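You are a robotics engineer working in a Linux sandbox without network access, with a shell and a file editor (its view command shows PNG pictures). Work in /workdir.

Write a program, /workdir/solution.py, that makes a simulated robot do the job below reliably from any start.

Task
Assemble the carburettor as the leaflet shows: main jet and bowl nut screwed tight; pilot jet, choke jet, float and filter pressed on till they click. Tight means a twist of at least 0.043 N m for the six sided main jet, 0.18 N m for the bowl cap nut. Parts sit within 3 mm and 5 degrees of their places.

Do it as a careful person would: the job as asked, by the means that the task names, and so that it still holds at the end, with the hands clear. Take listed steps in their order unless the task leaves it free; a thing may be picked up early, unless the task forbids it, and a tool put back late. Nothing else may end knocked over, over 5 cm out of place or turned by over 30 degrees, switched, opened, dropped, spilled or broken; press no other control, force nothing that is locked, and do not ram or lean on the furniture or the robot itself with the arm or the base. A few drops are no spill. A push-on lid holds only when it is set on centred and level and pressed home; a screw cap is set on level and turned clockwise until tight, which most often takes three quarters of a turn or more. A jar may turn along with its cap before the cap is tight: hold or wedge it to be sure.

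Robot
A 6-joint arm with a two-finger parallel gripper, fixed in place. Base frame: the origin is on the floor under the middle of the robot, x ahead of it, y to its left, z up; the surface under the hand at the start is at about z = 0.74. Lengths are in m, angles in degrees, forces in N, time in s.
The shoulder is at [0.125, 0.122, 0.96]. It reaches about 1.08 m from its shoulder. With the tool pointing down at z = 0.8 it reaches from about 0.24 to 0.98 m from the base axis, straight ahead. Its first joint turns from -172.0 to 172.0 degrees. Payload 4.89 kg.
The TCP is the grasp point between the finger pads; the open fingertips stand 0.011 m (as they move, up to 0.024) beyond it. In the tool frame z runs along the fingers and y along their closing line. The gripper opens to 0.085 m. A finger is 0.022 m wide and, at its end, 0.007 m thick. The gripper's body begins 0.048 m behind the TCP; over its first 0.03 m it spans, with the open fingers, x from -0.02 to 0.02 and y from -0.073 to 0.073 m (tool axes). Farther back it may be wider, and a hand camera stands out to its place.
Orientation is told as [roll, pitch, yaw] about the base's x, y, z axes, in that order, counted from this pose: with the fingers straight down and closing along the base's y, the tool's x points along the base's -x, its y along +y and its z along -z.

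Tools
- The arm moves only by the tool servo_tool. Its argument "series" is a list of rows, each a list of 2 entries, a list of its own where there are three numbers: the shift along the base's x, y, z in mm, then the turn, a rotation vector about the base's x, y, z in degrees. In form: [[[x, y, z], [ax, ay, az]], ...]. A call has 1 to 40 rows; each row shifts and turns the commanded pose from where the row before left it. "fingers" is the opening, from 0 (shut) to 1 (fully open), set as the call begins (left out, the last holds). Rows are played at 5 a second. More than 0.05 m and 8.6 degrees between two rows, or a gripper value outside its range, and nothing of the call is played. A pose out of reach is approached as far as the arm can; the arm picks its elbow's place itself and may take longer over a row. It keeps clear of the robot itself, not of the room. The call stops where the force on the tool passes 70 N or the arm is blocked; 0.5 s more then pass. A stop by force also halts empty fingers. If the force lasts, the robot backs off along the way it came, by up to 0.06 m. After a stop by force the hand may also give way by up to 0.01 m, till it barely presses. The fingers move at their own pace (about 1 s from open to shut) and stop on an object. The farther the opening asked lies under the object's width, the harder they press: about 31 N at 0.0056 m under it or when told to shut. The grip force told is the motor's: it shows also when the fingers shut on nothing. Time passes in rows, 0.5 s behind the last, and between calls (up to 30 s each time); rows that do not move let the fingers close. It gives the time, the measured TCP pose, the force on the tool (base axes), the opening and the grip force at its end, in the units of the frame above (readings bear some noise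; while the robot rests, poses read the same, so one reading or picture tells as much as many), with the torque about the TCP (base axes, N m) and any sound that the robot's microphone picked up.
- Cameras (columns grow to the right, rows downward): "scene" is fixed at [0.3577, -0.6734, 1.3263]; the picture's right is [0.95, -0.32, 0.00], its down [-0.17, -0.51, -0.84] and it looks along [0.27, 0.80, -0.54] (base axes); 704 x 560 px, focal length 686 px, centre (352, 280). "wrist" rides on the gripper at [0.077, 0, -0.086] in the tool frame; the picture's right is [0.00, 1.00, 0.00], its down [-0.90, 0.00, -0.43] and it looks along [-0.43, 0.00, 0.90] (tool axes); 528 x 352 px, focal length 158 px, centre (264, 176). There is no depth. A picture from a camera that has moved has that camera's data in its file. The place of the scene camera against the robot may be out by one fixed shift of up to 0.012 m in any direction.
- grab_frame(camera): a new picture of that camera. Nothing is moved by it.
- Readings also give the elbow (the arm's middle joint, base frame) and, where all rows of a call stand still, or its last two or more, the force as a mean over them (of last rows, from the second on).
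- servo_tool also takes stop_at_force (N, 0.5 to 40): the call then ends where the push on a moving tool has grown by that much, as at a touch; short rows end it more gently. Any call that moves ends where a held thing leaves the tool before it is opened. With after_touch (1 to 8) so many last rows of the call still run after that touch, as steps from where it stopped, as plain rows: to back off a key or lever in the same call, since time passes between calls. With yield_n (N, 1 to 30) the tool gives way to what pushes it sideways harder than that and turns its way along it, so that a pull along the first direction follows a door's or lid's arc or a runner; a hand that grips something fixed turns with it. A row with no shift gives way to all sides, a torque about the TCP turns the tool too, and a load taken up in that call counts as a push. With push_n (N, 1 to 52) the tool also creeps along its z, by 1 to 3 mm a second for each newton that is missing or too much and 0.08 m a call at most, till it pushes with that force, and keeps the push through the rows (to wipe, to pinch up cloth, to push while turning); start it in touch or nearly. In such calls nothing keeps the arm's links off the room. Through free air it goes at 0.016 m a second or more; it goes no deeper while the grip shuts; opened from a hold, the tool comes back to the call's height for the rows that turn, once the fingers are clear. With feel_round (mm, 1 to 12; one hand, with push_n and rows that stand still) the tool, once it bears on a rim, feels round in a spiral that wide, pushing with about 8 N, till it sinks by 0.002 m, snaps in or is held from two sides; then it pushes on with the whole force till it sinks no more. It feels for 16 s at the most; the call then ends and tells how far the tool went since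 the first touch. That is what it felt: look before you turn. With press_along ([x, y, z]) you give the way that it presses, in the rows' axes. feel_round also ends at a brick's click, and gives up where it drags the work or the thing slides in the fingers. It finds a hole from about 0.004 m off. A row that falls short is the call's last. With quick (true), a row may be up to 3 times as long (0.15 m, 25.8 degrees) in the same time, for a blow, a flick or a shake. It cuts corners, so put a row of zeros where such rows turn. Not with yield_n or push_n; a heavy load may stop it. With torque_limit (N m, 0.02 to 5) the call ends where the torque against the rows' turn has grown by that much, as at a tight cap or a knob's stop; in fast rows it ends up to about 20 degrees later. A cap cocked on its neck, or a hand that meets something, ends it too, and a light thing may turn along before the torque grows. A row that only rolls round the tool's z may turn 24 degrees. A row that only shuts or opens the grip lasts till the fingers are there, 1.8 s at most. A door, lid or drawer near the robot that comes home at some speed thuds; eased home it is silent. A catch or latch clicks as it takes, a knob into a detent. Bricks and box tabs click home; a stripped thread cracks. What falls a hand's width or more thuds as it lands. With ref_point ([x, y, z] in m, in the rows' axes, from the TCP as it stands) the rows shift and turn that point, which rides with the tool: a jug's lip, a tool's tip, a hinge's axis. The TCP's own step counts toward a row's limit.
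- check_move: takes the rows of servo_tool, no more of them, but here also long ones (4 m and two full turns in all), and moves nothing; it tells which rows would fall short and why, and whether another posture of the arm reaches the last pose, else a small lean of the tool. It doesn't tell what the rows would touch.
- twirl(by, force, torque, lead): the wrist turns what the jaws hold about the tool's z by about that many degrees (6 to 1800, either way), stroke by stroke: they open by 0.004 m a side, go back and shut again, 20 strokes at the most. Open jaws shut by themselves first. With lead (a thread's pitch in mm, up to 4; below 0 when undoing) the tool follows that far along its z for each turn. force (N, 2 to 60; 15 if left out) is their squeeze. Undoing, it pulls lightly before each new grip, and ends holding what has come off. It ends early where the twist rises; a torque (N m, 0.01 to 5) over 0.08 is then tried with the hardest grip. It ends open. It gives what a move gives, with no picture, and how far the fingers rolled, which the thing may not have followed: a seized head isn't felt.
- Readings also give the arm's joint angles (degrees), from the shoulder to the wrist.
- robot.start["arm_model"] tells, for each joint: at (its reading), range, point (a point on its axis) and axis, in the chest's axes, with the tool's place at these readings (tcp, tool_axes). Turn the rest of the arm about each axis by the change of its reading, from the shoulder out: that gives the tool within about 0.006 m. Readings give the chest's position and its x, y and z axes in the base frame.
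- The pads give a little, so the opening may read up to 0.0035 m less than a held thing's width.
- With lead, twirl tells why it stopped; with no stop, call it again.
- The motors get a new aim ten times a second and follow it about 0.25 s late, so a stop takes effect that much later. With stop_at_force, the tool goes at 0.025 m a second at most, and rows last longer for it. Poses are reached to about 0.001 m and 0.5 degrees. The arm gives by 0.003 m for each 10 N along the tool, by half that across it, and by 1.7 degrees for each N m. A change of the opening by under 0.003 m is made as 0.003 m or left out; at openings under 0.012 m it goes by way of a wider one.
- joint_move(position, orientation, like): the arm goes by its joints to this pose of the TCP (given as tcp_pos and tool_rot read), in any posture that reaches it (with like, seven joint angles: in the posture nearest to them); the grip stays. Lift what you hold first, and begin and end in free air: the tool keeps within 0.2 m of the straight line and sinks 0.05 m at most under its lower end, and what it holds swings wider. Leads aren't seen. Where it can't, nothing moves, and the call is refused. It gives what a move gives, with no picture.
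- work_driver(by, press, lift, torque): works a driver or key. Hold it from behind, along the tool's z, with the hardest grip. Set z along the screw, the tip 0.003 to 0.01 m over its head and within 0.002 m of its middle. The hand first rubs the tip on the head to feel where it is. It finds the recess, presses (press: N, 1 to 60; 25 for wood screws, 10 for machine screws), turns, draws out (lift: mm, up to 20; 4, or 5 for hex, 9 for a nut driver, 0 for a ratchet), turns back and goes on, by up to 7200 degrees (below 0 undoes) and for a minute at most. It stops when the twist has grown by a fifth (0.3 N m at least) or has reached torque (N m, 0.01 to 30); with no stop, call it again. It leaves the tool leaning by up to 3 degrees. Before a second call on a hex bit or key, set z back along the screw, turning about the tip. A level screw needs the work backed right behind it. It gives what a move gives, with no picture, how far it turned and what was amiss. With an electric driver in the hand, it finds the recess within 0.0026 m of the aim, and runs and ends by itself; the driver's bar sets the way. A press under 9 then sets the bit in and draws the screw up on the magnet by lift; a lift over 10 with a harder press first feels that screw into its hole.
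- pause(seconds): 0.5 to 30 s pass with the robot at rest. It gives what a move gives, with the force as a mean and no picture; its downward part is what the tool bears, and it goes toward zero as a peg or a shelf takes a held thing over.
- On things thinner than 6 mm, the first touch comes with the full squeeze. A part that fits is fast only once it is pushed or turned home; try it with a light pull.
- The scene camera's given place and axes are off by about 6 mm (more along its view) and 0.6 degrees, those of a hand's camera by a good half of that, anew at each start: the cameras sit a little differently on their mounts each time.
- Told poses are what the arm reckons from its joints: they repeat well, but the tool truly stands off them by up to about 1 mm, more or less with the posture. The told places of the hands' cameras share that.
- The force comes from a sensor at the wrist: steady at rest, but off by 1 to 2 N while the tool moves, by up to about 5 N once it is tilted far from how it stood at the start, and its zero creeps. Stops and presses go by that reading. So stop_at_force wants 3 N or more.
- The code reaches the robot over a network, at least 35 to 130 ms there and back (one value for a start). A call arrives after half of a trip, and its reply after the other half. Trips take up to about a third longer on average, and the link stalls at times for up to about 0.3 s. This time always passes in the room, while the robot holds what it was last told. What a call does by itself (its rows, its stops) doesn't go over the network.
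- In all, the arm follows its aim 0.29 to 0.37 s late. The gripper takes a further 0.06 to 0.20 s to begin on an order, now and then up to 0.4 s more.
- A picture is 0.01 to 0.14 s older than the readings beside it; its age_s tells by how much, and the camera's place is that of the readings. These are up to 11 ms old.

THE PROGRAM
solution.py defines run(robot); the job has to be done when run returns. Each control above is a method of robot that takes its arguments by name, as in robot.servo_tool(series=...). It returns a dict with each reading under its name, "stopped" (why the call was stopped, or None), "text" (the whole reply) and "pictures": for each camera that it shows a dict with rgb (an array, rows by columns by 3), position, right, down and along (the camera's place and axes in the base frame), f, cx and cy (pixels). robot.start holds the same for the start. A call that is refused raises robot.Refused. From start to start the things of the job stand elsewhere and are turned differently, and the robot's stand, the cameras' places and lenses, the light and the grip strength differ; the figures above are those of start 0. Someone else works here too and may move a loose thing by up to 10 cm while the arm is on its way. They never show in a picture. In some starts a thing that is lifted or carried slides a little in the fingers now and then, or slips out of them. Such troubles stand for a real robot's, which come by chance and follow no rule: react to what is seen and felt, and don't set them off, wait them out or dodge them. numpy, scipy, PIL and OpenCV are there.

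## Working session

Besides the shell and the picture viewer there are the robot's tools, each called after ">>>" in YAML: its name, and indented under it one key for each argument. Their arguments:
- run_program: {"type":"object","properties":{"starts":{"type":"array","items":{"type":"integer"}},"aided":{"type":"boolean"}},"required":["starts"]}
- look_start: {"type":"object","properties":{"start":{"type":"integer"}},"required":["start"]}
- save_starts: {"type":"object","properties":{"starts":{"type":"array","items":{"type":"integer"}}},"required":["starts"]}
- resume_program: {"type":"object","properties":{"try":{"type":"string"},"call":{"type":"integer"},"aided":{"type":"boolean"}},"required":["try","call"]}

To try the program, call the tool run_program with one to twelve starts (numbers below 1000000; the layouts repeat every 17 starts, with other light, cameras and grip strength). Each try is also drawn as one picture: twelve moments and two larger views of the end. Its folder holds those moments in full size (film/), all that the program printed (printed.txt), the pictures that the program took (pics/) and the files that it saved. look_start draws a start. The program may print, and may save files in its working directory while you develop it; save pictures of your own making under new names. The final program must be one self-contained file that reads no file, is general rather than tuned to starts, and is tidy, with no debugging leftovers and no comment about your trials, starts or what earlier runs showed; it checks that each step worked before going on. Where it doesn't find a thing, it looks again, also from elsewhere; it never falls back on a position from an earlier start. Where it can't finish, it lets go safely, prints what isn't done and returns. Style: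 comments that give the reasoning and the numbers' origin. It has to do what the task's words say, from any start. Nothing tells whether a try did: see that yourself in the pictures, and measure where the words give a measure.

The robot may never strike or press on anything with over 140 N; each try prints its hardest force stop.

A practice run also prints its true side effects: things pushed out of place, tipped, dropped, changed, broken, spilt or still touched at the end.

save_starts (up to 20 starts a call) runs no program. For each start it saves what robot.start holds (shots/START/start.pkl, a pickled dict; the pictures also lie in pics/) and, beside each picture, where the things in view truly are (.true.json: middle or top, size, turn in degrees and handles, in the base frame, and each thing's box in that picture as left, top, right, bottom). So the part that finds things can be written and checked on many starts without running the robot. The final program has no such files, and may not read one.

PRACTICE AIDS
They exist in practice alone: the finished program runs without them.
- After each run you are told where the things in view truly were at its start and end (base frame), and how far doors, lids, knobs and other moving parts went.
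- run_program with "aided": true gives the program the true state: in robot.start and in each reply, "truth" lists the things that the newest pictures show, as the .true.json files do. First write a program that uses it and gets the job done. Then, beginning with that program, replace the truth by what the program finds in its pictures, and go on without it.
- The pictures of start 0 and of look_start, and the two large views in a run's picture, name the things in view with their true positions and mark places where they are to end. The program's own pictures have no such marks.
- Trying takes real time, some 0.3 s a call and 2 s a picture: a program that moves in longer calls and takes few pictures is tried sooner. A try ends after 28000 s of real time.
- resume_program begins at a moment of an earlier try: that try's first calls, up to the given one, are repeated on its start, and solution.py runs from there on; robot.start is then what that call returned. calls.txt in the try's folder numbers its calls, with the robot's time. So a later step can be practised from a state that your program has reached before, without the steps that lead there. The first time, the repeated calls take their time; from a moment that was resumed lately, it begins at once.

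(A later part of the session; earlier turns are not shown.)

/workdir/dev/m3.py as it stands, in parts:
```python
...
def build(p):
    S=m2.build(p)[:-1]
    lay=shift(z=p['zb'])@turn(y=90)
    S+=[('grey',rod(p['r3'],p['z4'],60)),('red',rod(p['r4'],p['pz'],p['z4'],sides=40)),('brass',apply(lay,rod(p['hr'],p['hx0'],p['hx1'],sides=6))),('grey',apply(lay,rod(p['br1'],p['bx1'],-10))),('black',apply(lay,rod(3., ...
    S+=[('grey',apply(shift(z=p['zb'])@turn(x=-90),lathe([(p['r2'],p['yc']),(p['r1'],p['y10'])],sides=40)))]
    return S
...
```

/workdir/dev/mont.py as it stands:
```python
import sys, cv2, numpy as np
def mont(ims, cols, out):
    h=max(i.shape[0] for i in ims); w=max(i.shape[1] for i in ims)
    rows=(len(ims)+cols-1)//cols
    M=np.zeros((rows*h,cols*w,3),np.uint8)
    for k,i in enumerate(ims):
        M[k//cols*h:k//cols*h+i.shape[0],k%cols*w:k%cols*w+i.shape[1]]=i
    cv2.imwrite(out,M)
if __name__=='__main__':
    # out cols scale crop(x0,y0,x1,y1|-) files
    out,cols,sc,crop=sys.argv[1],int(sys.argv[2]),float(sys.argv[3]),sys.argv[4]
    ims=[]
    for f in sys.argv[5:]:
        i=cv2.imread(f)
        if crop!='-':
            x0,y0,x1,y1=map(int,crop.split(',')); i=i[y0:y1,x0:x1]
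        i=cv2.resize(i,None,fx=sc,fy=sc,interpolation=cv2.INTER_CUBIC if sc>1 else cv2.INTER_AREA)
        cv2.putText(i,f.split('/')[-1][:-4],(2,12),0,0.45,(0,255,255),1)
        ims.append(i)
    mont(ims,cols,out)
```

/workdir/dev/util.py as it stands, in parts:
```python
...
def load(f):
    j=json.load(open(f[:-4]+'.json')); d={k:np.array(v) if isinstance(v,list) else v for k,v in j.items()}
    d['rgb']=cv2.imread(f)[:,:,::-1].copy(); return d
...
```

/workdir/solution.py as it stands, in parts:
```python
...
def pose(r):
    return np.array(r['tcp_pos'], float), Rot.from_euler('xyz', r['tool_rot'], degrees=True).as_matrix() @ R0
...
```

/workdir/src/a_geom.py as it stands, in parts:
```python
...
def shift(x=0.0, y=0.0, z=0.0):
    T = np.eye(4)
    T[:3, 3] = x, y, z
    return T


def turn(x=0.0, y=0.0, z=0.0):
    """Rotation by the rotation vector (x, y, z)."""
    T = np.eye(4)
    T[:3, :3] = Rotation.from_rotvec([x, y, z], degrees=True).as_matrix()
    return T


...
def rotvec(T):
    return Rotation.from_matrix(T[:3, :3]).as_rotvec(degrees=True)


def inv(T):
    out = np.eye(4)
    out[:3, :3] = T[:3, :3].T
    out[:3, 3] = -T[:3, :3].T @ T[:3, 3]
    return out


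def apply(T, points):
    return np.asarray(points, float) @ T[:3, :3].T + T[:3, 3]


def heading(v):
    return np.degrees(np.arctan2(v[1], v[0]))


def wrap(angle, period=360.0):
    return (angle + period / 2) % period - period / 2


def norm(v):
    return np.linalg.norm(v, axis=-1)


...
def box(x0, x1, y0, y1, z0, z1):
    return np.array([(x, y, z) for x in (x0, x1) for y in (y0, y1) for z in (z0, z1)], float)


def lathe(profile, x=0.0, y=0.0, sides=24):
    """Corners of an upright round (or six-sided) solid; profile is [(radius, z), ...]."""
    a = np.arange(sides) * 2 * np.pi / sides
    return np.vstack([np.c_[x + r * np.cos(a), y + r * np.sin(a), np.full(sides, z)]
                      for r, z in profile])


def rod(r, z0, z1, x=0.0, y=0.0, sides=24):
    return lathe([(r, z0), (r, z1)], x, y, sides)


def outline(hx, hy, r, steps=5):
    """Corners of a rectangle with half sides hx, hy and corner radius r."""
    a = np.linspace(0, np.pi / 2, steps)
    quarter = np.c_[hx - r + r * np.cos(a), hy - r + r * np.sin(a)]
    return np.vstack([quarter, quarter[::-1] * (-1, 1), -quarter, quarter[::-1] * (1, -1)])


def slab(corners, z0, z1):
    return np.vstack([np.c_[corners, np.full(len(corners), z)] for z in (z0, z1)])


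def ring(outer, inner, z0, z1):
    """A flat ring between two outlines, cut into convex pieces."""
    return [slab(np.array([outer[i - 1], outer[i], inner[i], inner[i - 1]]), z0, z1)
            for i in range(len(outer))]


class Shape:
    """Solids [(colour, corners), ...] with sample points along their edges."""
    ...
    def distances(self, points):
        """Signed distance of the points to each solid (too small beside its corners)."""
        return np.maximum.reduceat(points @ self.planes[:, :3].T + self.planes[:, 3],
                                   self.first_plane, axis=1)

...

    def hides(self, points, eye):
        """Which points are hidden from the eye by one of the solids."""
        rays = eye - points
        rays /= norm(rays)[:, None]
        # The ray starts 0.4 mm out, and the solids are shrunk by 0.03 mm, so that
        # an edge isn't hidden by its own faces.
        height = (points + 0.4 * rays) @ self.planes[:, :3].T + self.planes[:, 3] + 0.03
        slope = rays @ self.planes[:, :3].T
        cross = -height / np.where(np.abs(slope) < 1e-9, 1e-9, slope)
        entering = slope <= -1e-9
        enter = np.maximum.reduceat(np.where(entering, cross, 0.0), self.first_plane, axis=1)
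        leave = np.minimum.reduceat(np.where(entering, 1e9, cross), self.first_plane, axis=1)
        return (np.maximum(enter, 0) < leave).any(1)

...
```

```bash
cd /workdir && cat > src/b_models.py <<'E'


# ---------------------------------------------------------------------------
# The things. Sizes are measured from camera pictures, to about 0.2 mm.
# A part's z runs along its axis as assembled, from its lower end up.
# ---------------------------------------------------------------------------

def along_y(corners, z):
    return apply(shift(z=z) @ turn(x=-90), corners)


def along_x(corners, y, z):
    return apply(shift(y=y, z=z) @ turn(y=90), corners)


def body_solids():
    """Origin on the table under the tower; x points to the forks and the leaflet."""
    solids = [('red', box(-49.7, 49.7, -64.8, 64.8, 0, 6)),
              ('grey', rod(15.5, 6, 60)),
              ('grey', slab(outline(33.1, 29.1, 6), 75, 80)),
              ('grey', slab(outline(29.6, 25.6, 3.1), 80, 84)),
              ('grey', box(-22, 22, -20, 20, 60, 75)),
              ('grey', box(19.2, 33.2, -57.5, -20, 68, 73)),
              ('brass', rod(2.55, 73, 85.5, 26.1, -50.5)),
              ('grey', along_y(rod(24.1, 33, 54.3, sides=40), 51.8)),
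              ('grey', along_y(lathe([(17.4, 27), (24.1, 33)], sides=40), 51.8)),
              ('grey', along_y(rod(17.4, -51.6, 33, sides=40), 51.8)),
              ('brass', along_x(rod(5, -39, -35, sides=6), 0, 51.8)),
              ('black', along_x(rod(3, -35, -26), 0, 51.8)),
              ('grey', along_x(rod(4.7, -26, -10), 0, 51.8))]
    solids += [('steel', rod(5.5, 6, 10, x, y, 6)) for x in (-39.2, 39.2) for y in (-54.1, 54.1)]
    # Choke socket, pilot socket, tower and needle seat, each with its dark bore.
    for colour, x, y, r, bore, top in (('grey', -21, -13, 6, 3.4, 93), ('grey', -21, 13, 5.25, 2.55, 92.7),
                                       ('grey', 0, 0, 7, 4.8, 118), ('brass', 16, 0, 5, 2.85, 92)):
        solids += [(colour, rod(r, 84, top, x, y)), ('black', rod(bore, top - 1, top + 0.1, x, y))]
    for y in (-17, 17):
        solids += [('grey', box(x0, x1, y - 1.9, y + 1.9, z0, z1)) for x0, x1, z0, z1 in
                   ((20.5, 28.5, 84, 98.9), (20.5, 22.65, 98.9, 104.4), (26.35, 28.5, 98.9, 104.4))]
    return solids


def float_solids():
    """Two black lobes, joined by a brass plate to the steel hinge pin."""
    solids = []
    for side in (-1, 1):
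        middle = (side * 15.85, -5.35)
        solids.append(('black', np.vstack([slab(outline(6.45, 15.15, 2, 3) + middle, 1.2, 17.4),
                                           slab(outline(5.25, 13.95, 1, 3) + middle, 0, 18.6)])))
    return solids + [('steel', along_x(rod(1.5, -20, 20, sides=16), 17.6, 12.2)),
                     ('brass', box(-12.3, 12.3, 4.7, 17.6, 11.7, 12.7))]


def circle(r):
    return rod(r, 0, 1)[:24, :2]


SHAPES = {name: Shape(solids, spacing) for name, spacing, solids in (
    ('body', 1.5, body_solids()),
    ('choke jet', 0.8, [('steel', lathe([(2.1, 0), (2.6, 0.5), (2.6, 8.2)])), ('green', rod(4.9, 8.2, 19))]),
    ('pilot jet', 0.8, [('brass', lathe([(1.35, 0), (1.85, 0.5), (1.85, 8)])), ('brass', rod(3.9, 8, 19))]),
    ('needle', 0.8, [('steel', lathe([(1, 0), (2.5, 2.5), (2.5, 15.1), (2.1, 15.5)]))]),
    ('tube', 0.8, [('brass', rod(3.4, 0, 26)), ('brass', rod(5.5, 26, 32)), ('black', rod(2.6, 31, 32.1))]),
    ('main jet', 0.8, [('brass', lathe([(2.1, 0), (2.5, 0.4), (2.5, 4.7)])),
                       ('brass', apply(turn(z=30), rod(5.15, 4.7, 12.6, sides=6)))]),
    ('float', 1.0, float_solids()),
    ('gasket', 1.5, [('orange', c) for c in ring(outline(30.1, 34, 7), outline(26.1, 30, 3), 0, 1.5)]),
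    ('bowl', 1.5, [('grey', slab(outline(29.1, 33.2, 6.2), 0, 31)), ('black', rod(7.2, 30, 31.1))]),
    ('washer', 1.0, [('red', c) for c in ring(circle(12.1), circle(7.35), 0, 2)]),
    ('nut', 1.0, [('brass', lathe([(12.7, 0), (12.7, 21.1), (11.3, 23)], sides=6))]),
    ('filter', 1.0, [('black', rod(6.3, 0, 15.2)), ('white', rod(3, 42, 52)),
                     ('cream', lathe([(9, 15.2), (11, 17.2), (11, 40), (9, 42)]))]),
)}
E
cat > src/c_arm.py <<'E'


# ---------------------------------------------------------------------------
# The arm.
# ---------------------------------------------------------------------------

DOWN = np.diag([-1.0, 1.0, -1.0, 1.0])   # tool axes at roll, pitch, yaw = 0
FULL_OPENING = 85.0
ROW_SHIFT, ROW_TURN, ROWS = 45.0, 8.2, 40  # just under servo_tool's limits
STILL = [[0.0, 0.0, 0.0], [0.0, 0.0, 0.0]]


class Trouble(Exception):
    """A step didn't work out; the message says what was seen or felt."""


def fingertip(opening):
    """How far the fingertips stand beyond the TCP: they swing on 57 mm links."""
    return np.sqrt(57.15 ** 2 - (opening / 2 - 6.3) ** 2) - 32.8


def lean_and_yaw(T):
    """Splits an orientation into a yaw about the vertical and a lean away from it."""
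    axis = np.cross((0, 0, -1), T[:3, 2])
    lean = axis / max(norm(axis), 1e-9) * np.degrees(np.arctan2(norm(axis), -T[2, 2]))
    return lean, heading((turn(*-lean) @ T @ DOWN)[:3, 0])


class Arm:
    """Moves the tool by poses. `aim` is the commanded pose, `pose` the measured one."""

    def __init__(self, robot):
        self.robot = robot
        self.opening = FULL_OPENING
        self.read(robot.start)
        self.aim = self.pose
        model = robot.start['arm_model']
        chest = np.array(robot.start['chest position']) * 1000
        point, axis = chest + np.array(model['point']) * 1000, np.array(model['axis'])

        def across(a, b):
            return norm(np.cross(point[a] - point[b], axis[1]))

        self.base = point[0]
        self.upper_arm, self.forearm = across(1, 3), across(3, 4)
        self.side_offset = (point[6] - point[0]) @ axis[1]
        self.wrist_link = (point[5] - point[6]) @ axis[5]
        self.hand_length = (chest + np.array(model['tcp']) * 1000 - point[5]) @ axis[6]

    def read(self, reply):
        self.pose = shift(*np.array(reply['tcp_pos']) * 1000)
        self.pose[:3, :3] = (Rotation.from_euler('xyz', reply['tool_rot'], degrees=True).as_matrix()
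                             @ DOWN[:3, :3])
        self.width = reply['gripper_width'] * 1000
        self.force = np.array(reply['contact_force'])
        self.reply = reply
        return reply

    def posture(self, T):
        """First joint, last joint, stretch (0 to 1) and the wrist's centres for a tool pose."""
        wrist = T[:3, 3] - self.hand_length * T[:3, 2]
        out = wrist - self.base
        swing = heading(out) - np.degrees(np.arcsin(min(self.side_offset / norm(out[:2]), 1)))
        side = turn(z=swing)[:3, 1]
        link = np.cross(side, T[:3, 2])
        link /= norm(link)
        roll = np.degrees(np.arctan2(np.cross(link, T[:3, 0]) @ T[:3, 2], link @ T[:3, 0]))
        knee = wrist + self.wrist_link * link
        forearm_end = knee - self.side_offset * side
        stretch = norm(forearm_end - self.base) / (self.upper_arm + self.forearm)
        return swing, roll, stretch, np.array([wrist, knee, forearm_end])

    def between(self, A, B, step=ROW_SHIFT):
        """Poses on the straight way from A to B, yawing round the way that the last joint allows."""
        (lean_a, yaw_a), (lean_b, yaw_b) = lean_and_yaw(A), lean_and_yaw(B)
        change = np.subtract(self.posture(B)[:2], self.posture(A)[:2])
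        by_joints = change[0] - change[1]
        yaw = by_joints + wrap(yaw_b - yaw_a - by_joints)
        way, lean = B[:3, 3] - A[:3, 3], lean_b - lean_a
        n = int(max(norm(way) / step, (abs(yaw) + norm(lean)) / ROW_TURN)) + 1
        return [shift(*A[:3, 3] + s * way) @ turn(*lean_a + s * lean) @ turn(z=yaw_a + s * yaw) @ DOWN
                for s in np.arange(1, n + 1) / n]

    def rows(self, poses):
        return [[(B[:3, 3] - A[:3, 3]).tolist(), rotvec(B @ inv(A)).tolist()]
                for A, B in zip([self.aim] + poses, poses)]

    def servo(self, rows, **options):
        return self.read(self.robot.servo_tool(series=rows, fingers=self.opening / FULL_OPENING, **options))

    def move(self, *stops, step=ROW_SHIFT, rest=1, **options):
        """Goes through the stops in straight lines. Returns why it was stopped, or None."""
        poses = []
        for A, B in zip((self.aim,) + stops, stops):
            poses += self.between(A, B, step)
        poses += [poses[-1]] * rest
        for i in range(0, len(poses), ROWS):
            part = poses[i:i + ROWS]
            stopped = self.servo(self.rows(part), **options)['stopped']
            self.aim = self.pose if stopped else part[-1]
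            if stopped:
                return stopped
        return None

    def grip(self, opening):
        self.opening = opening
        return self.servo([STILL])
E
cat > build.sh <<'E'
#!/bin/bash
# build.sh [extra files]: concatenates the modules into solution.py
cd /workdir; cat "$@" > solution.py; python3 -c "import ast;ast.parse(open('solution.py').read())"
E
chmod +x build.sh
cat > dev/x0.py <<'E'

# ---- experiment helpers (start 0 poses)
BODY=shift(700.0,-39.5,740.1)@turn(z=.14)
def lying(x,y,r,yaw): return shift(x,y,740+r)@turn(z=yaw)@turn(y=-90)
def stand(x,y,yaw=0,z=740): return shift(x,y,z)@turn(z=yaw)
P={'choke jet':lying(600.56,-24.55,4.9,-139),'pilot jet':lying(661.6,-164.3,3.9,-39),'main jet':lying(722.26,133.46,4.46,-11.6),'filter':lying(604.56,-87.0,11,-137),
 'tube':stand(758.24,-98.56),'needle':stand(620.13,-171.08),'nut':stand(725.58,-173.03,-139.1),'washer':stand(637.31,97.82,0,757.1),'gasket':stand(638.44,-254.37,-113.2,754),'bowl':stand(546.92,-54.91,2.07),'float':stand(739.83,241.96,52.9)}
def up(T,d): return shift(z=d)@T
def at(T,z):
    T=T.copy(); T[2,3]=z; return T
def say(a,tag,ref=None,G=None):
    r=a.reply; s='%-8s t%.0f w%.1f g%.0f F%s T%s'%(tag,r['time'],a.width,r['grasp_force'],np.round(a.force,1),np.round(r['ft_torque'],3))
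    if ref is not None:
        D=inv(ref)@a.pose@(inv(G) if G is not None else np.eye(4)); s+=' d%s r%s'%(D[:3,3].round(1),rotvec(D).round(1))
    known={'time','tcp_pos','tool_rot','contact_force','ft_torque','gripper_width','grasp_force','joint angles','elbow','chest position','chest axes','text','pictures','truth','arm_model',"joints allow a turn about the tool's z of"}
    s+=' '+str({k:v for k,v in r.items() if k not in known and v is not None}).replace('{}','')
    print(s)
def hop(a,T,z=900):
    a.move(at(a.aim,max(z,a.aim[2,3])),at(T,max(z,T[2,3])),T,rest=2)
def snap(a,cam='wrist'): return a.robot.grab_frame(camera=cam)
def corner_grasp(s,depth,w,cam):
    """tool pose in the part frame (x = up when lying); pad corner at z=s, `depth` below the axis"""
    z=np.array([-1,0,-1])/2**.5; x=cam*np.array([1,0,-1])/2**.5
    G=np.eye(4); G[:3,:3]=np.column_stack([x,np.cross(z,x),z])
    G[:3,3]=np.array([-depth,0,s])-z*fingertip(w)+11*cam*x
    return G
def top_grasp(ztip,w,yaw=0,x=0): return turn(z=yaw)@shift(x,0,ztip+fingertip(w))@DOWN
E
cat > dev/x1.py <<'E'
def run(robot):
    a=Arm(robot); print(a.upper_arm,a.forearm,a.side_offset,a.wrist_link,a.hand_length,a.posture(a.pose)[:3])
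    n='pilot jet'; G=corner_grasp(15.5,3.2,7.8,-1); T=P[n]@G
    print(a.posture(T)[:3])
    a.opening=18; hop(a,up(T,10),950); say(a,'pre',P[n],G); snap(a)
    a.move(T,stop_at_force=4); say(a,'down',P[n],G); snap(a)
    a.grip(0); say(a,'grip',P[n],G); G=inv(P[n])@a.pose@shift()
    G[1,3]=0
    snap(a)
    a.move(up(T,60)); say(a,'lift'); snap(a)
    S=BODY@shift(-21,13,92.7)@turn(z=150); T=S@G
    print(a.posture(T)[:3])
    hop(a,up(T,5),920); say(a,'over',S,G); snap(a); snap(a,'scene')
    a.move(up(T,-9),stop_at_force=5); say(a,'in',S,G); snap(a)
    print(a.reply['text'])
E
./build.sh src/a_geom.py src/b_models.py src/c_arm.py dev/x0.py dev/x1.py && python3 - <<'E'
import time;t=time.time()
exec(open('solution.py').read()); print(time.time()-t)
import pickle
class R: start=pickle.load(open('shots/0/start.pkl','rb'))
a=Arm(R); print(a.upper_arm,a.forearm,a.side_offset,a.wrist_link,a.hand_length,a.posture(a.pose)[:3])
for n in ('pilot jet','choke jet','main jet','filter'):
  for c in (1,-1):
    G=corner_grasp(15.5,3.2,7.8,c); T=P[n]@G; print(n,c,T[:3,3].round(1),T[:3,2].round(2),T[:3,0].round(2),np.round(a.posture(T)[:3],2), np.round(a.posture(BODY@shift(-21,13,92.7)@turn(z=150)@G)[:3],2))
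E
```

```text
1.062493085861206
425.0291319420724 392.0357335940571 133.98394 100.01587999999997 242.05953 (np.float64(-28.05943042715739), np.float64(-28.159430427157385), np.float64(0.6559945550747959))
pilot jet 1 [ 642.2 -148.6  765.7] [ 0.55 -0.44 -0.71] [ 0.55 -0.44  0.71] [ -22.49 -168.17    0.45] [-8.31 15.6   0.45]
pilot jet -1 [ 642.2 -148.6  765.7] [ 0.55 -0.44 -0.71] [-0.55  0.44 -0.71] [-22.49  11.83   0.45] [  -8.31 -164.4     0.45]
choke jet 1 [619.4  -8.2 766.7] [-0.53 -0.46 -0.71] [-0.53 -0.46  0.71] [ -2.51 -33.87   0.74] [-8.31 15.6   0.45]
choke jet -1 [619.4  -8.2 766.7] [-0.53 -0.46 -0.71] [ 0.53  0.46 -0.71] [ -2.51 146.13   0.74] [  -8.31 -164.4     0.45]
main jet 1 [697.9 138.5 766.2] [ 0.69 -0.14 -0.71] [ 0.69 -0.14  0.71] [   4.66 -168.34    0.51] [-8.31 15.6   0.45]
main jet -1 [697.9 138.5 766.2] [ 0.69 -0.14 -0.71] [-0.69  0.14 -0.71] [ 4.66 11.66  0.51] [  -8.31 -164.4     0.45]
filter 1 [622.8 -70.  772.8] [-0.52 -0.48 -0.71] [-0.52 -0.48  0.71] [ -7.33 -40.45   0.73] [-8.31 15.6   0.45]
filter -1 [622.8 -70.  772.8] [-0.52 -0.48 -0.71] [ 0.52  0.48 -0.71] [ -7.33 139.55   0.73] [  -8.31 -164.4     0.45]
```

>>> run_program:
  starts: [0]

```text
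start 0: the program ran to its end; ended at 18 s after 13 calls; force stops 0; side effects: none; picture: runs/009_start0/film.png
truly, at the start (base frame, m): float needle middle [0.62, -0.171, 0.748], turned 69.0 degrees; emulsion tube middle [0.758, -0.099, 0.756], turned -44.0 degrees; bowl gasket middle [0.638, -0.254, 0.755], turned -113.0 degrees; drilled float bowl middle [0.547, -0.055, 0.756], turned 2.0 degrees; fibre washer middle [0.637, 0.098, 0.758], turned -92.0 degrees; pilot jet middle [0.654, -0.159, 0.744], turned -40.0 degrees; choke jet middle [0.608, -0.018, 0.745], turned -142.0 degrees; six sided main jet middle [0.716, 0.134, 0.744], turned -11.0 degrees; twin float middle [0.74, 0.241, 0.749], turned 53.0 degrees; bowl cap nut middle [0.725, -0.173, 0.751], turned -139.0 degrees; fuel filter middle [0.623, -0.069, 0.751], turned -137.0 degrees; ribbed board middle [0.638, -0.254, 0.747], turned -113.0 degrees; jet block middle [0.614, 0.144, 0.748], turned -92.0 degrees; peg block middle [0.74, -0.31, 0.748], turned -90.0 degrees
truly, at the end (base frame, m): float needle middle [0.62, -0.171, 0.748], turned 69.0 degrees; emulsion tube middle [0.758, -0.099, 0.756], turned -44.0 degrees; bowl gasket middle [0.638, -0.254, 0.755], turned -113.0 degrees; drilled float bowl middle [0.547, -0.055, 0.756], turned 2.0 degrees; fibre washer middle [0.637, 0.098, 0.758], turned -92.0 degrees; pilot jet middle [0.654, -0.159, 0.744], turned -40.0 degrees; choke jet middle [0.608, -0.018, 0.745], turned -142.0 degrees; six sided main jet middle [0.716, 0.134, 0.744], turned -11.0 degrees; twin float middle [0.74, 0.241, 0.749], turned 53.0 degrees; bowl cap nut middle [0.725, -0.173, 0.751], turned -139.0 degrees; fuel filter middle [0.623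, -0.069, 0.751], turned -137.0 degrees; jet block middle [0.614, 0.144, 0.748], turned -92.0 degrees; carburettor leaflet middle [0.904, 0.051, 0.873], turned -91.0 degrees; ribbed board middle [0.638, -0.254, 0.747], turned -113.0 degrees; peg block middle [0.74, -0.31, 0.748], turned -90.0 degrees; ten amp fuse middle [0.653, -0.44, 0.759], turned -90.0 degrees
425.0291319420724 392.0357335940571 133.98394 100.01587999999997 242.05953 (np.float64(-28.05943042715739), np.float64(-28.159430427157385), np.float64(0.6559945550747959))
(np.float64(-22.494889915908672), np.float64(11.833610291495633), np.float64(0.45315753498561595))
pre      t5 w17.9 g0 F[-0.3 -0.1 -1. ] T[-0.09 -0.12  0.1 ] d[10.6 -0.5 -0.3] r[-0.2  0.1 -0.1] {'mean force': [-0.01, -0.22, -1.29]}
down     t6 w17.9 g0 F[-1.2 -0.1  0.9] T[0.11 0.06 0.16] d[ 7.1 -0.6 -0.1] r[-0.2  0.3 -0.1] {'stopped': "stopped in row 2: the force on the tool changed by as much as was asked; the commanded pose now lies on the row's line, as far along as the tool got", 'stopped in row 2': "the force on the tool changed by as much as was asked; the commanded pose now lies on the row's line, as far along as the tool got"}
grip     t8 w0.0 g23 F[-0.5  0.1 -1.2] T[-0.1  -0.15  0.08] d[ 7.2 -0.6 -0.1] r[-0.2  0.3 -0.1] {'mean force': [-0.33, -0.1, -0.97]}
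lift     t9 w0.0 g24 F[-0.2  0.  -1.6] T[-0.14 -0.15  0.06] 
(np.float64(-7.9692406558731985), np.float64(-164.0130904420192), np.float64(0.43685413299910764))
over     t16 w0.0 g24 F[-0.2 -0.5 -0.8] T[ 0.01 -0.09  0.12] d[ 0.4 -0.2  5.1] r[ 0.  -0.1 -0.2] {'mean force': [-0.09, -0.3, -0.75]}
in       t18 w0.0 g23 F[-0.1  0.2 -0.9] T[-0.08 -0.09  0.05] d[ 0.3 -0.4 -9.3] r[ 0.  -0.1 -0.2] 
time: 18.0
tcp_pos: [0.6538, -0.0115, 0.8482]
tool_rot: [-0.3, 45.2, 149.7]
contact_force: [-0.1, 0.2, -0.9]
ft_torque: [-0.08, -0.09, 0.05]
gripper_width: 0.0
grasp_force: 23.4
joint angles: [-7.8, 32.1, 0.0, 128.2, 203.4, 105.5, -163.8]
elbow: [0.285, -0.0241, 1.32]
joints allow a turn about the tool's z of: [340.0, -10.0]
chest position: [0.0, 0.0001, 0.96]
chest axes: [[1.0, 0.0, 0.0], [0.0, 1.0, 0.0], [0.0, 0.0, 1.0]]
```

View /workdir/runs/009_start0/film.png

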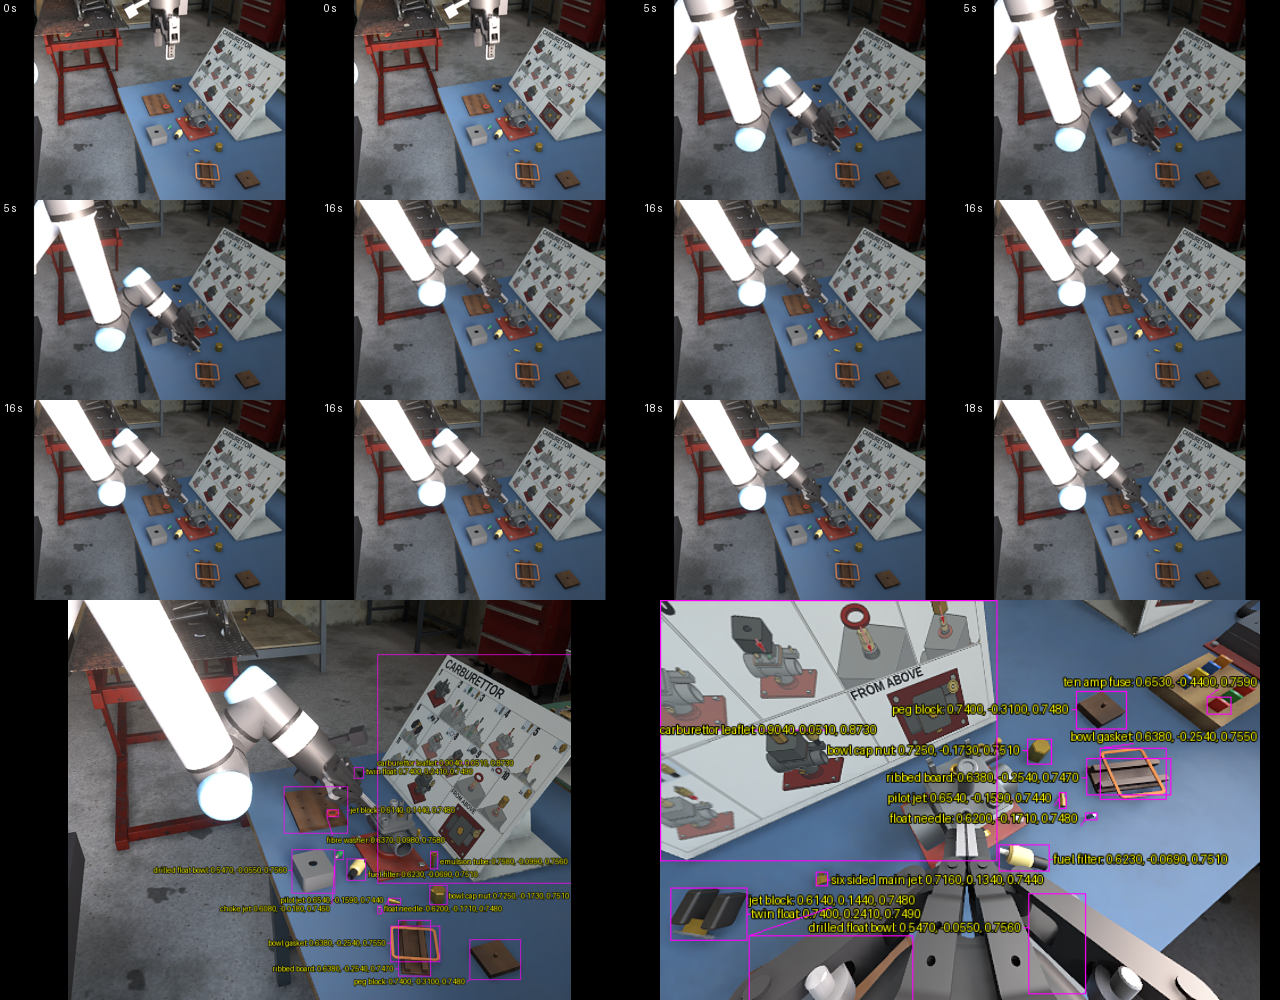

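```bash
cd /workdir
python3 - <<'E'
import json,glob
S={}
for f in glob.glob('shots/*/pics/*.true.json'):
    for t in json.load(open(f))['things']:
        S.setdefault(t['name'],set()).add((tuple(t['size']),tuple(t['foot_top_z'])))
for k,v in S.items(): print(k,v)
E
python3 dev/mont.py v/a.png 2 1.25 - runs/004_start0/pics/{102,082,087,092}_wrist.png
```

```text
float needle {((0.005, 0.005, 0.016), (0.74, 0.756))}
emulsion tube {((0.011, 0.011, 0.032), (0.74, 0.772))}
bowl gasket {((0.06, 0.068, 0.002), (0.754, 0.755))}
drilled float bowl {((0.058, 0.066, 0.031), (0.74, 0.771))}
fibre washer {((0.024, 0.024, 0.002), (0.757, 0.759))}
pilot jet {((0.008, 0.008, 0.019), (0.74, 0.748))}
choke jet {((0.01, 0.01, 0.019), (0.74, 0.75))}
six sided main jet {((0.009, 0.01, 0.013), (0.746, 0.755)), ((0.009, 0.01, 0.013), (0.74, 0.749))}
twin float {((0.046, 0.04, 0.019), (0.74, 0.759))}
bowl cap nut {((0.025, 0.022, 0.023), (0.74, 0.763))}
fuel filter {((0.022, 0.022, 0.052), (0.739, 0.763)), ((0.022, 0.022, 0.052), (0.74, 0.762))}
ribbed board {((0.09, 0.04, 0.014), (0.74, 0.754))}
peg block {((0.05, 0.05, 0.017), (0.74, 0.757))}
jet block {((0.14, 0.1, 0.017), (0.74, 0.757))}
carburettor leaflet {((0.42, 0.193, 0.265), (0.74, 1.005))}
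ten amp fuse {((0.005, 0.019, 0.019), (0.749, 0.768))}
fifteen amp fuse {((0.005, 0.019, 0.019), (0.749, 0.768))}
thirty amp fuse {((0.005, 0.019, 0.019), (0.749, 0.768))}
slotted block {((0.13, 0.11, 0.016), (0.74, 0.756))}
```

View /workdir/v/a.png

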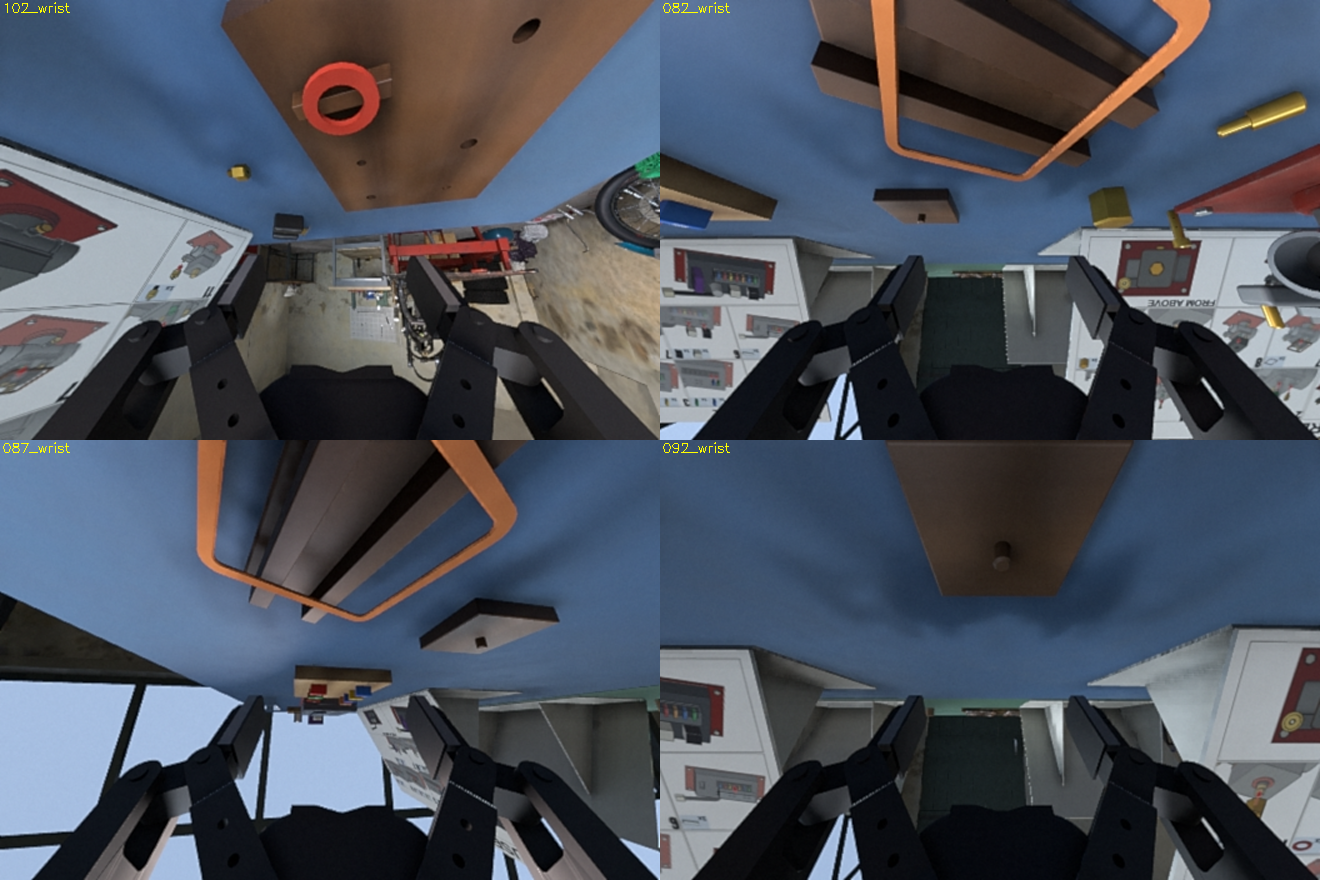

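```bash
cd /workdir && python3 - <<'E'
s=open('src/a_geom.py').read()
s=s.replace('''    def hides(self, points, eye):''','''    def skin(self, spacing):
        """Points spread over the outer faces."""
        points = []
        for _, corners in self.solids:
            for a, b, c in corners[ConvexHull(corners).simplices]:
                n = int(max(norm(np.array([b - a, c - a, c - b]))) / spacing) + 1
                u, v = np.mgrid[:n + 1, :n + 1].reshape(2, -1, 1) / n
                points.append((a + u * (b - a) + v * (c - a))[(u + v)[:, 0] < 1.001])
        points = np.vstack(points)
        points = points[np.unique((points / spacing).round(), axis=0, return_index=True)[1]]
        return np.vstack([self.corners, points[self.distances(points).min(1) > -0.2]])

    def hides(self, points, eye):''')
open('src/a_geom.py','w').write(s)
s=open('src/b_models.py').read()
s=s.replace('''(9, 42)]))]),
''','''(9, 42)]))]),
    ('jet block', 4.0, [('wood', box(-70, 70, -50, 50, 0, 10)), ('wood', box(43, 47, 9, 41, 10, 17))]),
    ('ribbed board', 3.0, [('wood', box(-45, 45, -20, 20, 0, 6)), ('wood', box(-45, 45, -15, -9, 6, 14)),
                           ('wood', box(-45, 45, 9, 15, 6, 14))]),
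    ('peg block', 3.0, [('wood', box(-25, 25, -25, 25, 0, 10)), ('wood', rod(2.5, 10, 17))]),
    ('fuse block', 4.0, [('pine', box(-65, 65, -55, 55, 0, 16)), ('any', box(-50, 50, -40, 40, 16, 28))]),
    ('leaflet', 8.0, [('white', np.array([(x, y, z) for x, z in ((0, 0), (193, 0), (193, 265))
                                          for y in (-210, 210)], float))]),
''')
open('src/b_models.py','w').write(s)
E
cat > src/d_world.py <<'E'


# ---------------------------------------------------------------------------
# Room for the hand.
# ---------------------------------------------------------------------------

def hand_boxes(opening):
    """Boxes round the hand in the tool frame: (x0, x1, y0, y1, z0, z1, wanted gap)."""
    tip, face = fingertip(opening), opening / 2
    finger = [(-11, 11, face, face + 7, tip - 38, tip, 0.0),             # pad
              (-7.5, 7.5, face, face + 13.5, tip - 40, tip - 6, 0.0),    # its backing
              (-14, 14, face, face + 32, tip - 66, tip - 39, 1.0),       # knuckle
              (-20, 20, 0, max(face + 32, 62), -100, tip - 62, 2.0)]     # links
    return np.array(finger + [(x0, x1, -y1, -y0, z0, z1, gap) for x0, x1, y0, y1, z0, z1, gap in finger]
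                    + [(-40, 40, -40, 40, -200, -75, 3.0),               # gripper body and flange
                       (-56, -35, -18, 18, -122, -84, 3.0),              # its plug
                       (35, 75, -10, 10, -132, -100, 3.0),               # camera stalk
                       (70, 88, -14, 14, -118, -84, 3.0),                # camera
                       (65, 99, -14, 14, -108, -88, 3.0)], float)


WRIST_RADIUS = 85.0   # holds each wrist joint's housing, with a gap

# Spacing of the points that stand for a thing, and the gap to keep from it.
# The leaflet stands loose and is placed least exactly.
OBSTACLES = {'leaflet': (9.0, 12.0), 'fuse block': (6.0, 5.0), 'jet block': (4.0, 1.0),
             'ribbed board': (3.0, 1.0), 'peg block': (3.0, 1.0), 'bowl': (3.0, 0.5), 'body': (2.5, 0.0)}
SKINS = {name: shape.skin(OBSTACLES.get(name, (2.0,))[0]) for name, shape in SHAPES.items()}


class World:
    """Where the things are believed to be, and how much room that leaves."""

    def __init__(self, arm):
        self.arm = arm
        self.table = None
        self.poses = {}

    def obstacles(self, without=()):
        """A function that tells the room (mm, 15 at most) round the hand at a pose and opening."""
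        names = [name for name in self.poses if name not in without]
        clouds = [apply(self.poses[name], SKINS[name]) for name in names]
        gaps = np.concatenate([np.full(len(c), OBSTACLES.get(name, (0, 0.5))[1])
                               for name, c in zip(names, clouds)])
        cloud = np.vstack(clouds)

        def room(T, opening, load=None, table=True):
            _, roll, stretch, joints = self.arm.posture(T)
            if abs(roll) > 172 or stretch > 0.97 or norm(joints[:, :2] - self.arm.base[:2]).min() < 200:
                return -99.0
            boxes = hand_boxes(opening)
            if load is not None:
                boxes = np.vstack([boxes, np.r_[np.c_[load.min(0), load.max(0)].ravel(), 0]])
            middle, half = (boxes[:, 1:6:2] + boxes[:, 0:6:2]) / 2, (boxes[:, 1:6:2] - boxes[:, 0:6:2]) / 2
            least = 15.0
            if table:
                least = min(least, (apply(T, middle)[:, 2] - half @ np.abs(T[2, :3]) - boxes[:, 6]).min() - self.table)
            least = min(least, joints[:, 2].min() - WRIST_RADIUS - self.table)
            for joint in joints:
                tall = cloud[:, 2] > joint[2] - WRIST_RADIUS - 30
                if tall.any():
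                    least = min(least, (norm(cloud[tall] - joint) - gaps[tall]).min() - WRIST_RADIUS)
            local = (cloud - T[:3, 3]) @ T[:3, :3]
            near = ((local > (middle - half).min(0) - 27) & (local < (middle + half).max(0) + 27)).all(1)
            if near.any():
                out = np.abs(local[near, None] - middle) - half
                distance = norm(np.maximum(out, 0)) + np.minimum(out.max(2), 0)
                least = min(least, (distance - boxes[:, 6] - gaps[near, None]).min())
            return least

        return room
E
cat >> dev/x0.py <<'E'
def world0(a):
    w=World(a); w.table=740.; w.poses=dict(P); w.poses.update({'body':BODY,'jet block':stand(614,144,-92),'ribbed board':stand(638,-254,-113),'peg block':stand(740,-310,-90),'fuse block':stand(650,-470,-90),'leaflet':stand(807,53,-1)})
    return w
E
./build.sh src/[a-d]_*.py dev/x0.py dev/x1.py && python3 - <<'E'
import time;t=time.time()
exec(open('solution.py').read()); print(time.time()-t,{k:len(v) for k,v in SKINS.items()})
import pickle
class R: start=pickle.load(open('shots/0/start.pkl','rb'))
a=Arm(R); w=world0(a)
for n,s,d,wd,S in (('pilot jet',15.5,3.2,7.8,shift(-21,13,84.7)),('choke jet',16,4.2,9.8,shift(-21,-13,84.8)),('main jet',11,3.8,9,shift(0,0,121)),('filter',30,9,22,shift(26,-50.5,73))):
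  room=w.obstacles([n])
  for c in (1,-1):
    t=time.time()
    G=corner_grasp(s,d,wd,c); T=P[n]@G; print(n,c,round(room(T,wd+8,table=False),1),[round(room(BODY@S@turn(z=z)@G,wd+5)) for z in range(60,301,15)],round(time.time()-t,2))
E
```

```text
1.5721704959869385 {'body': 12581, 'choke jet': 283, 'pilot jet': 275, 'needle': 162, 'tube': 479, 'main jet': 209, 'float': 1455, 'gasket': 856, 'bowl': 1802, 'washer': 408, 'nut': 689, 'filter': 1176, 'jet block': 2040, 'ribbed board': 1484, 'peg block': 787, 'fuse block': 1365, 'leaflet': 4755}
pilot jet 1 7.2 [0, 1, 1, 1, 1, 1, 1, 1, 2, 1, -1, -1, -2, -3, -6, -6, -6] 0.22
pilot jet -1 -12.4 [0, 1, 1, 1, 1, 1, 1, -99, 2, 1, -1, -1, -2, -3, -6, -6, -6] 0.17
choke jet 1 -19.2 [-6, -7, -7, -4, -1, -1, -1, 1, 2, 1, 1, 2, 2, 1, 1, 1, 0] 0.22
choke jet -1 -19.2 [-6, -7, -7, -4, -1, -1, -1, -99, 2, 1, 1, 2, 2, 1, 1, 1, 0] 0.18
main jet 1 15.0 [4, 4, 4, 4, 4, 4, 4, 4, 4, 4, 4, 4, 4, 4, 4, 4, 4] 0.11
main jet -1 3.9 [4, 4, 4, 4, 4, 4, 4, -99, 4, 4, 4, 4, 4, 4, 4, 4, 4] 0.11
filter 1 -25.5 [-4, -4, 1, 4, 2, 1, -1, -4, -1, 5, 9, 11, 12, 12, 12, 12, 12] 0.29
filter -1 -25.5 [-4, -4, 1, 4, 2, 1, -1, -99, -1, 5, 9, 11, 12, 12, 12, 12, 12] 0.16
```

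```bash
cd /workdir && cat > dev/x1.py <<'E'
def run(robot):
    a=Arm(robot); w=world0(a)
    n='pilot jet'; G=corner_grasp(15.5,3.2,7.8,1); T=P[n]@G
    a.opening=18; hop(a,up(T,10),950); say(a,'pre',P[n],G); snap(a)
    a.move(T,stop_at_force=4); say(a,'down',P[n],G); snap(a)
    a.grip(0); say(a,'grip',P[n],G); G=inv(P[n])@a.pose@shift()
    G[1,3]=0
    snap(a)
    a.move(up(T,60)); say(a,'lift'); snap(a)
    S=BODY@shift(-21,13,92.7)@turn(z=165); T=S@G
    hop(a,up(T,5),920); say(a,'over',S,G); snap(a); snap(a,'scene')
    a.move(up(T,-9),stop_at_force=5); say(a,'in',S,G); snap(a)
    a.move(up(T,-13),stop_at_force=20); say(a,'in',S,G); snap(a)
    print(a.reply['text'][:200])
    a.grip(14); say(a,'open',S,G); snap(a)
    a.move(up(T,30)); snap(a)
E
./build.sh src/[a-d]_*.py dev/x0.py dev/x1.py
```

```text
(no output)
```

>>> run_program:
  starts: [0]

```text
start 0: the program ran to its end; ended at 26 s after 19 calls; force stops 0; side effects: none; picture: runs/010_start0/film.png
truly, at the start (base frame, m): float needle middle [0.62, -0.171, 0.748], turned 69.0 degrees; emulsion tube middle [0.758, -0.099, 0.756], turned -44.0 degrees; bowl gasket middle [0.638, -0.254, 0.755], turned -113.0 degrees; drilled float bowl middle [0.547, -0.055, 0.756], turned 2.0 degrees; fibre washer middle [0.637, 0.098, 0.758], turned -92.0 degrees; pilot jet middle [0.654, -0.159, 0.744], turned -40.0 degrees; choke jet middle [0.608, -0.018, 0.745], turned -142.0 degrees; six sided main jet middle [0.716, 0.134, 0.744], turned -11.0 degrees; twin float middle [0.74, 0.241, 0.749], turned 53.0 degrees; bowl cap nut middle [0.725, -0.173, 0.751], turned -139.0 degrees; fuel filter middle [0.623, -0.069, 0.751], turned -137.0 degrees; ribbed board middle [0.638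, -0.254, 0.747], turned -113.0 degrees; jet block middle [0.614, 0.144, 0.748], turned -92.0 degrees; peg block middle [0.74, -0.31, 0.748], turned -90.0 degrees
truly, at the end (base frame, m): float needle middle [0.62, -0.171, 0.748], turned 69.0 degrees; emulsion tube middle [0.758, -0.099, 0.756], turned -44.0 degrees; bowl gasket middle [0.638, -0.254, 0.755], turned -113.0 degrees; drilled float bowl middle [0.547, -0.055, 0.756], turned 2.0 degrees; fibre washer middle [0.637, 0.098, 0.758], turned -92.0 degrees; pilot jet middle [0.679, -0.027, 0.836], turned 171.0 degrees; choke jet middle [0.608, -0.018, 0.745], turned -142.0 degrees; six sided main jet middle [0.716, 0.134, 0.744], turned -11.0 degrees; twin float middle [0.74, 0.241, 0.749], turned 53.0 degrees; bowl cap nut middle [0.725, -0.173, 0.751], turned -139.0 degrees; fuel filter middle [0.623, -0.069, 0.751], turned -137.0 degrees; jet block middle [0.614, 0.144, 0.748], turned -92.0 degrees; carburettor leaflet middle [0.904, 0.051, 0.873], turned -91.0 degrees; ribbed board middle [0.638, -0.254, 0.747], turned -113.0 degrees; peg block middle [0.74, -0.31, 0.748], turned -90.0 degrees; ten amp fuse middle [0.653, -0.44, 0.759], turned -90.0 degrees
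pre      t8 w17.9 g0 F[-0.3 -0.5 -1. ] T[-0.03 -0.1   0.12] d[ 9.4 -0.2 -0.1] r[ 0.1  0.1 -0.4] {'mean force': [0.01, -0.42, -0.96]}
down     t9 w17.9 g0 F[-0.4  0.2 -0.9] T[-0.1  -0.13  0.09] d[-0.4 -0.2 -0.2] r[ 0.1  0.1 -0.4] 
grip     t10 w8.2 g31 F[-0.1  0.1 -1.2] T[-0.13 -0.12  0.05] d[-0.5 -0.8  0.9] r[ 0.1 -0.1  0.1] {'mean force': [-0.13, 0.21, -1.16]}
lift     t12 w8.2 g31 F[-0.7  0.  -1.7] T[-0.12 -0.22  0.09] 
over     t18 w8.2 g30 F[ 0.4  0.  -0.7] T[-0.02 -0.03  0.04] d[ 1.3 -0.2  4.5] r[ 0.   0.  -0.1] {'mean force': [0.49, 0.03, -0.85]}
in       t20 w8.2 g31 F[ 0.5  0.  -0.9] T[-0.01 -0.03  0.02] d[ 1.   0.1 -0.6] r[ 0.   0.  -0.1] {'stopped': "stopped in row 2: the force on the tool changed by as much as was asked; the commanded pose now lies on the row's line, as far along as the tool got", 'stopped in row 2': "the force on the tool changed by as much as was asked; the commanded pose now lies on the row's line, as far along as the tool got"}
in       t22 w8.2 g31 F[-0.8  0.7 11.6] T[-0.09 -0.25  0.01] d[-0.   0.2 -6.8] r[ 0.   0.8 -0.1] 
time: 21.5
tcp_pos: [0.6581, -0.0212, 0.8516]
tool_rot: [-0.1, -45.7, -14.7]
contact_force: [-0.8, 0.7, 11.6]
ft_torque: [-0.09, -0.25, 0.01]
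gripper_width: 0.0082
grasp_force: 30.8
joint angles: [-15
open     t24 w13.7 g0 F[ 0.5  0.1 -0.2] T[0.   0.02 0.03] d[ 0.   0.2 -6.4] r[ 0.   0.9 -0.1] {'mean force': [0.26, 0.2, -0.05]}
```

```bash
cd /workdir && ls runs/010_start0/pics/*.png | tr '\n' ' '; python3 dev/mont.py v/a.png 4 2.5 200,130,330,260 $(ls runs/010_start0/pics/*wrist.png | tail -n +2)
```

```text
runs/010_start0/pics/000_scene.png runs/010_start0/pics/000_wrist.png runs/010_start0/pics/003_wrist.png runs/010_start0/pics/005_wrist.png runs/010_start0/pics/007_wrist.png runs/010_start0/pics/009_wrist.png runs/010_start0/pics/012_wrist.png runs/010_start0/pics/013_scene.png runs/010_start0/pics/015_wrist.png runs/010_start0/pics/017_wrist.png runs/010_start0/pics/020_wrist.png runs/010_start0/pics/022_wrist.png 
```

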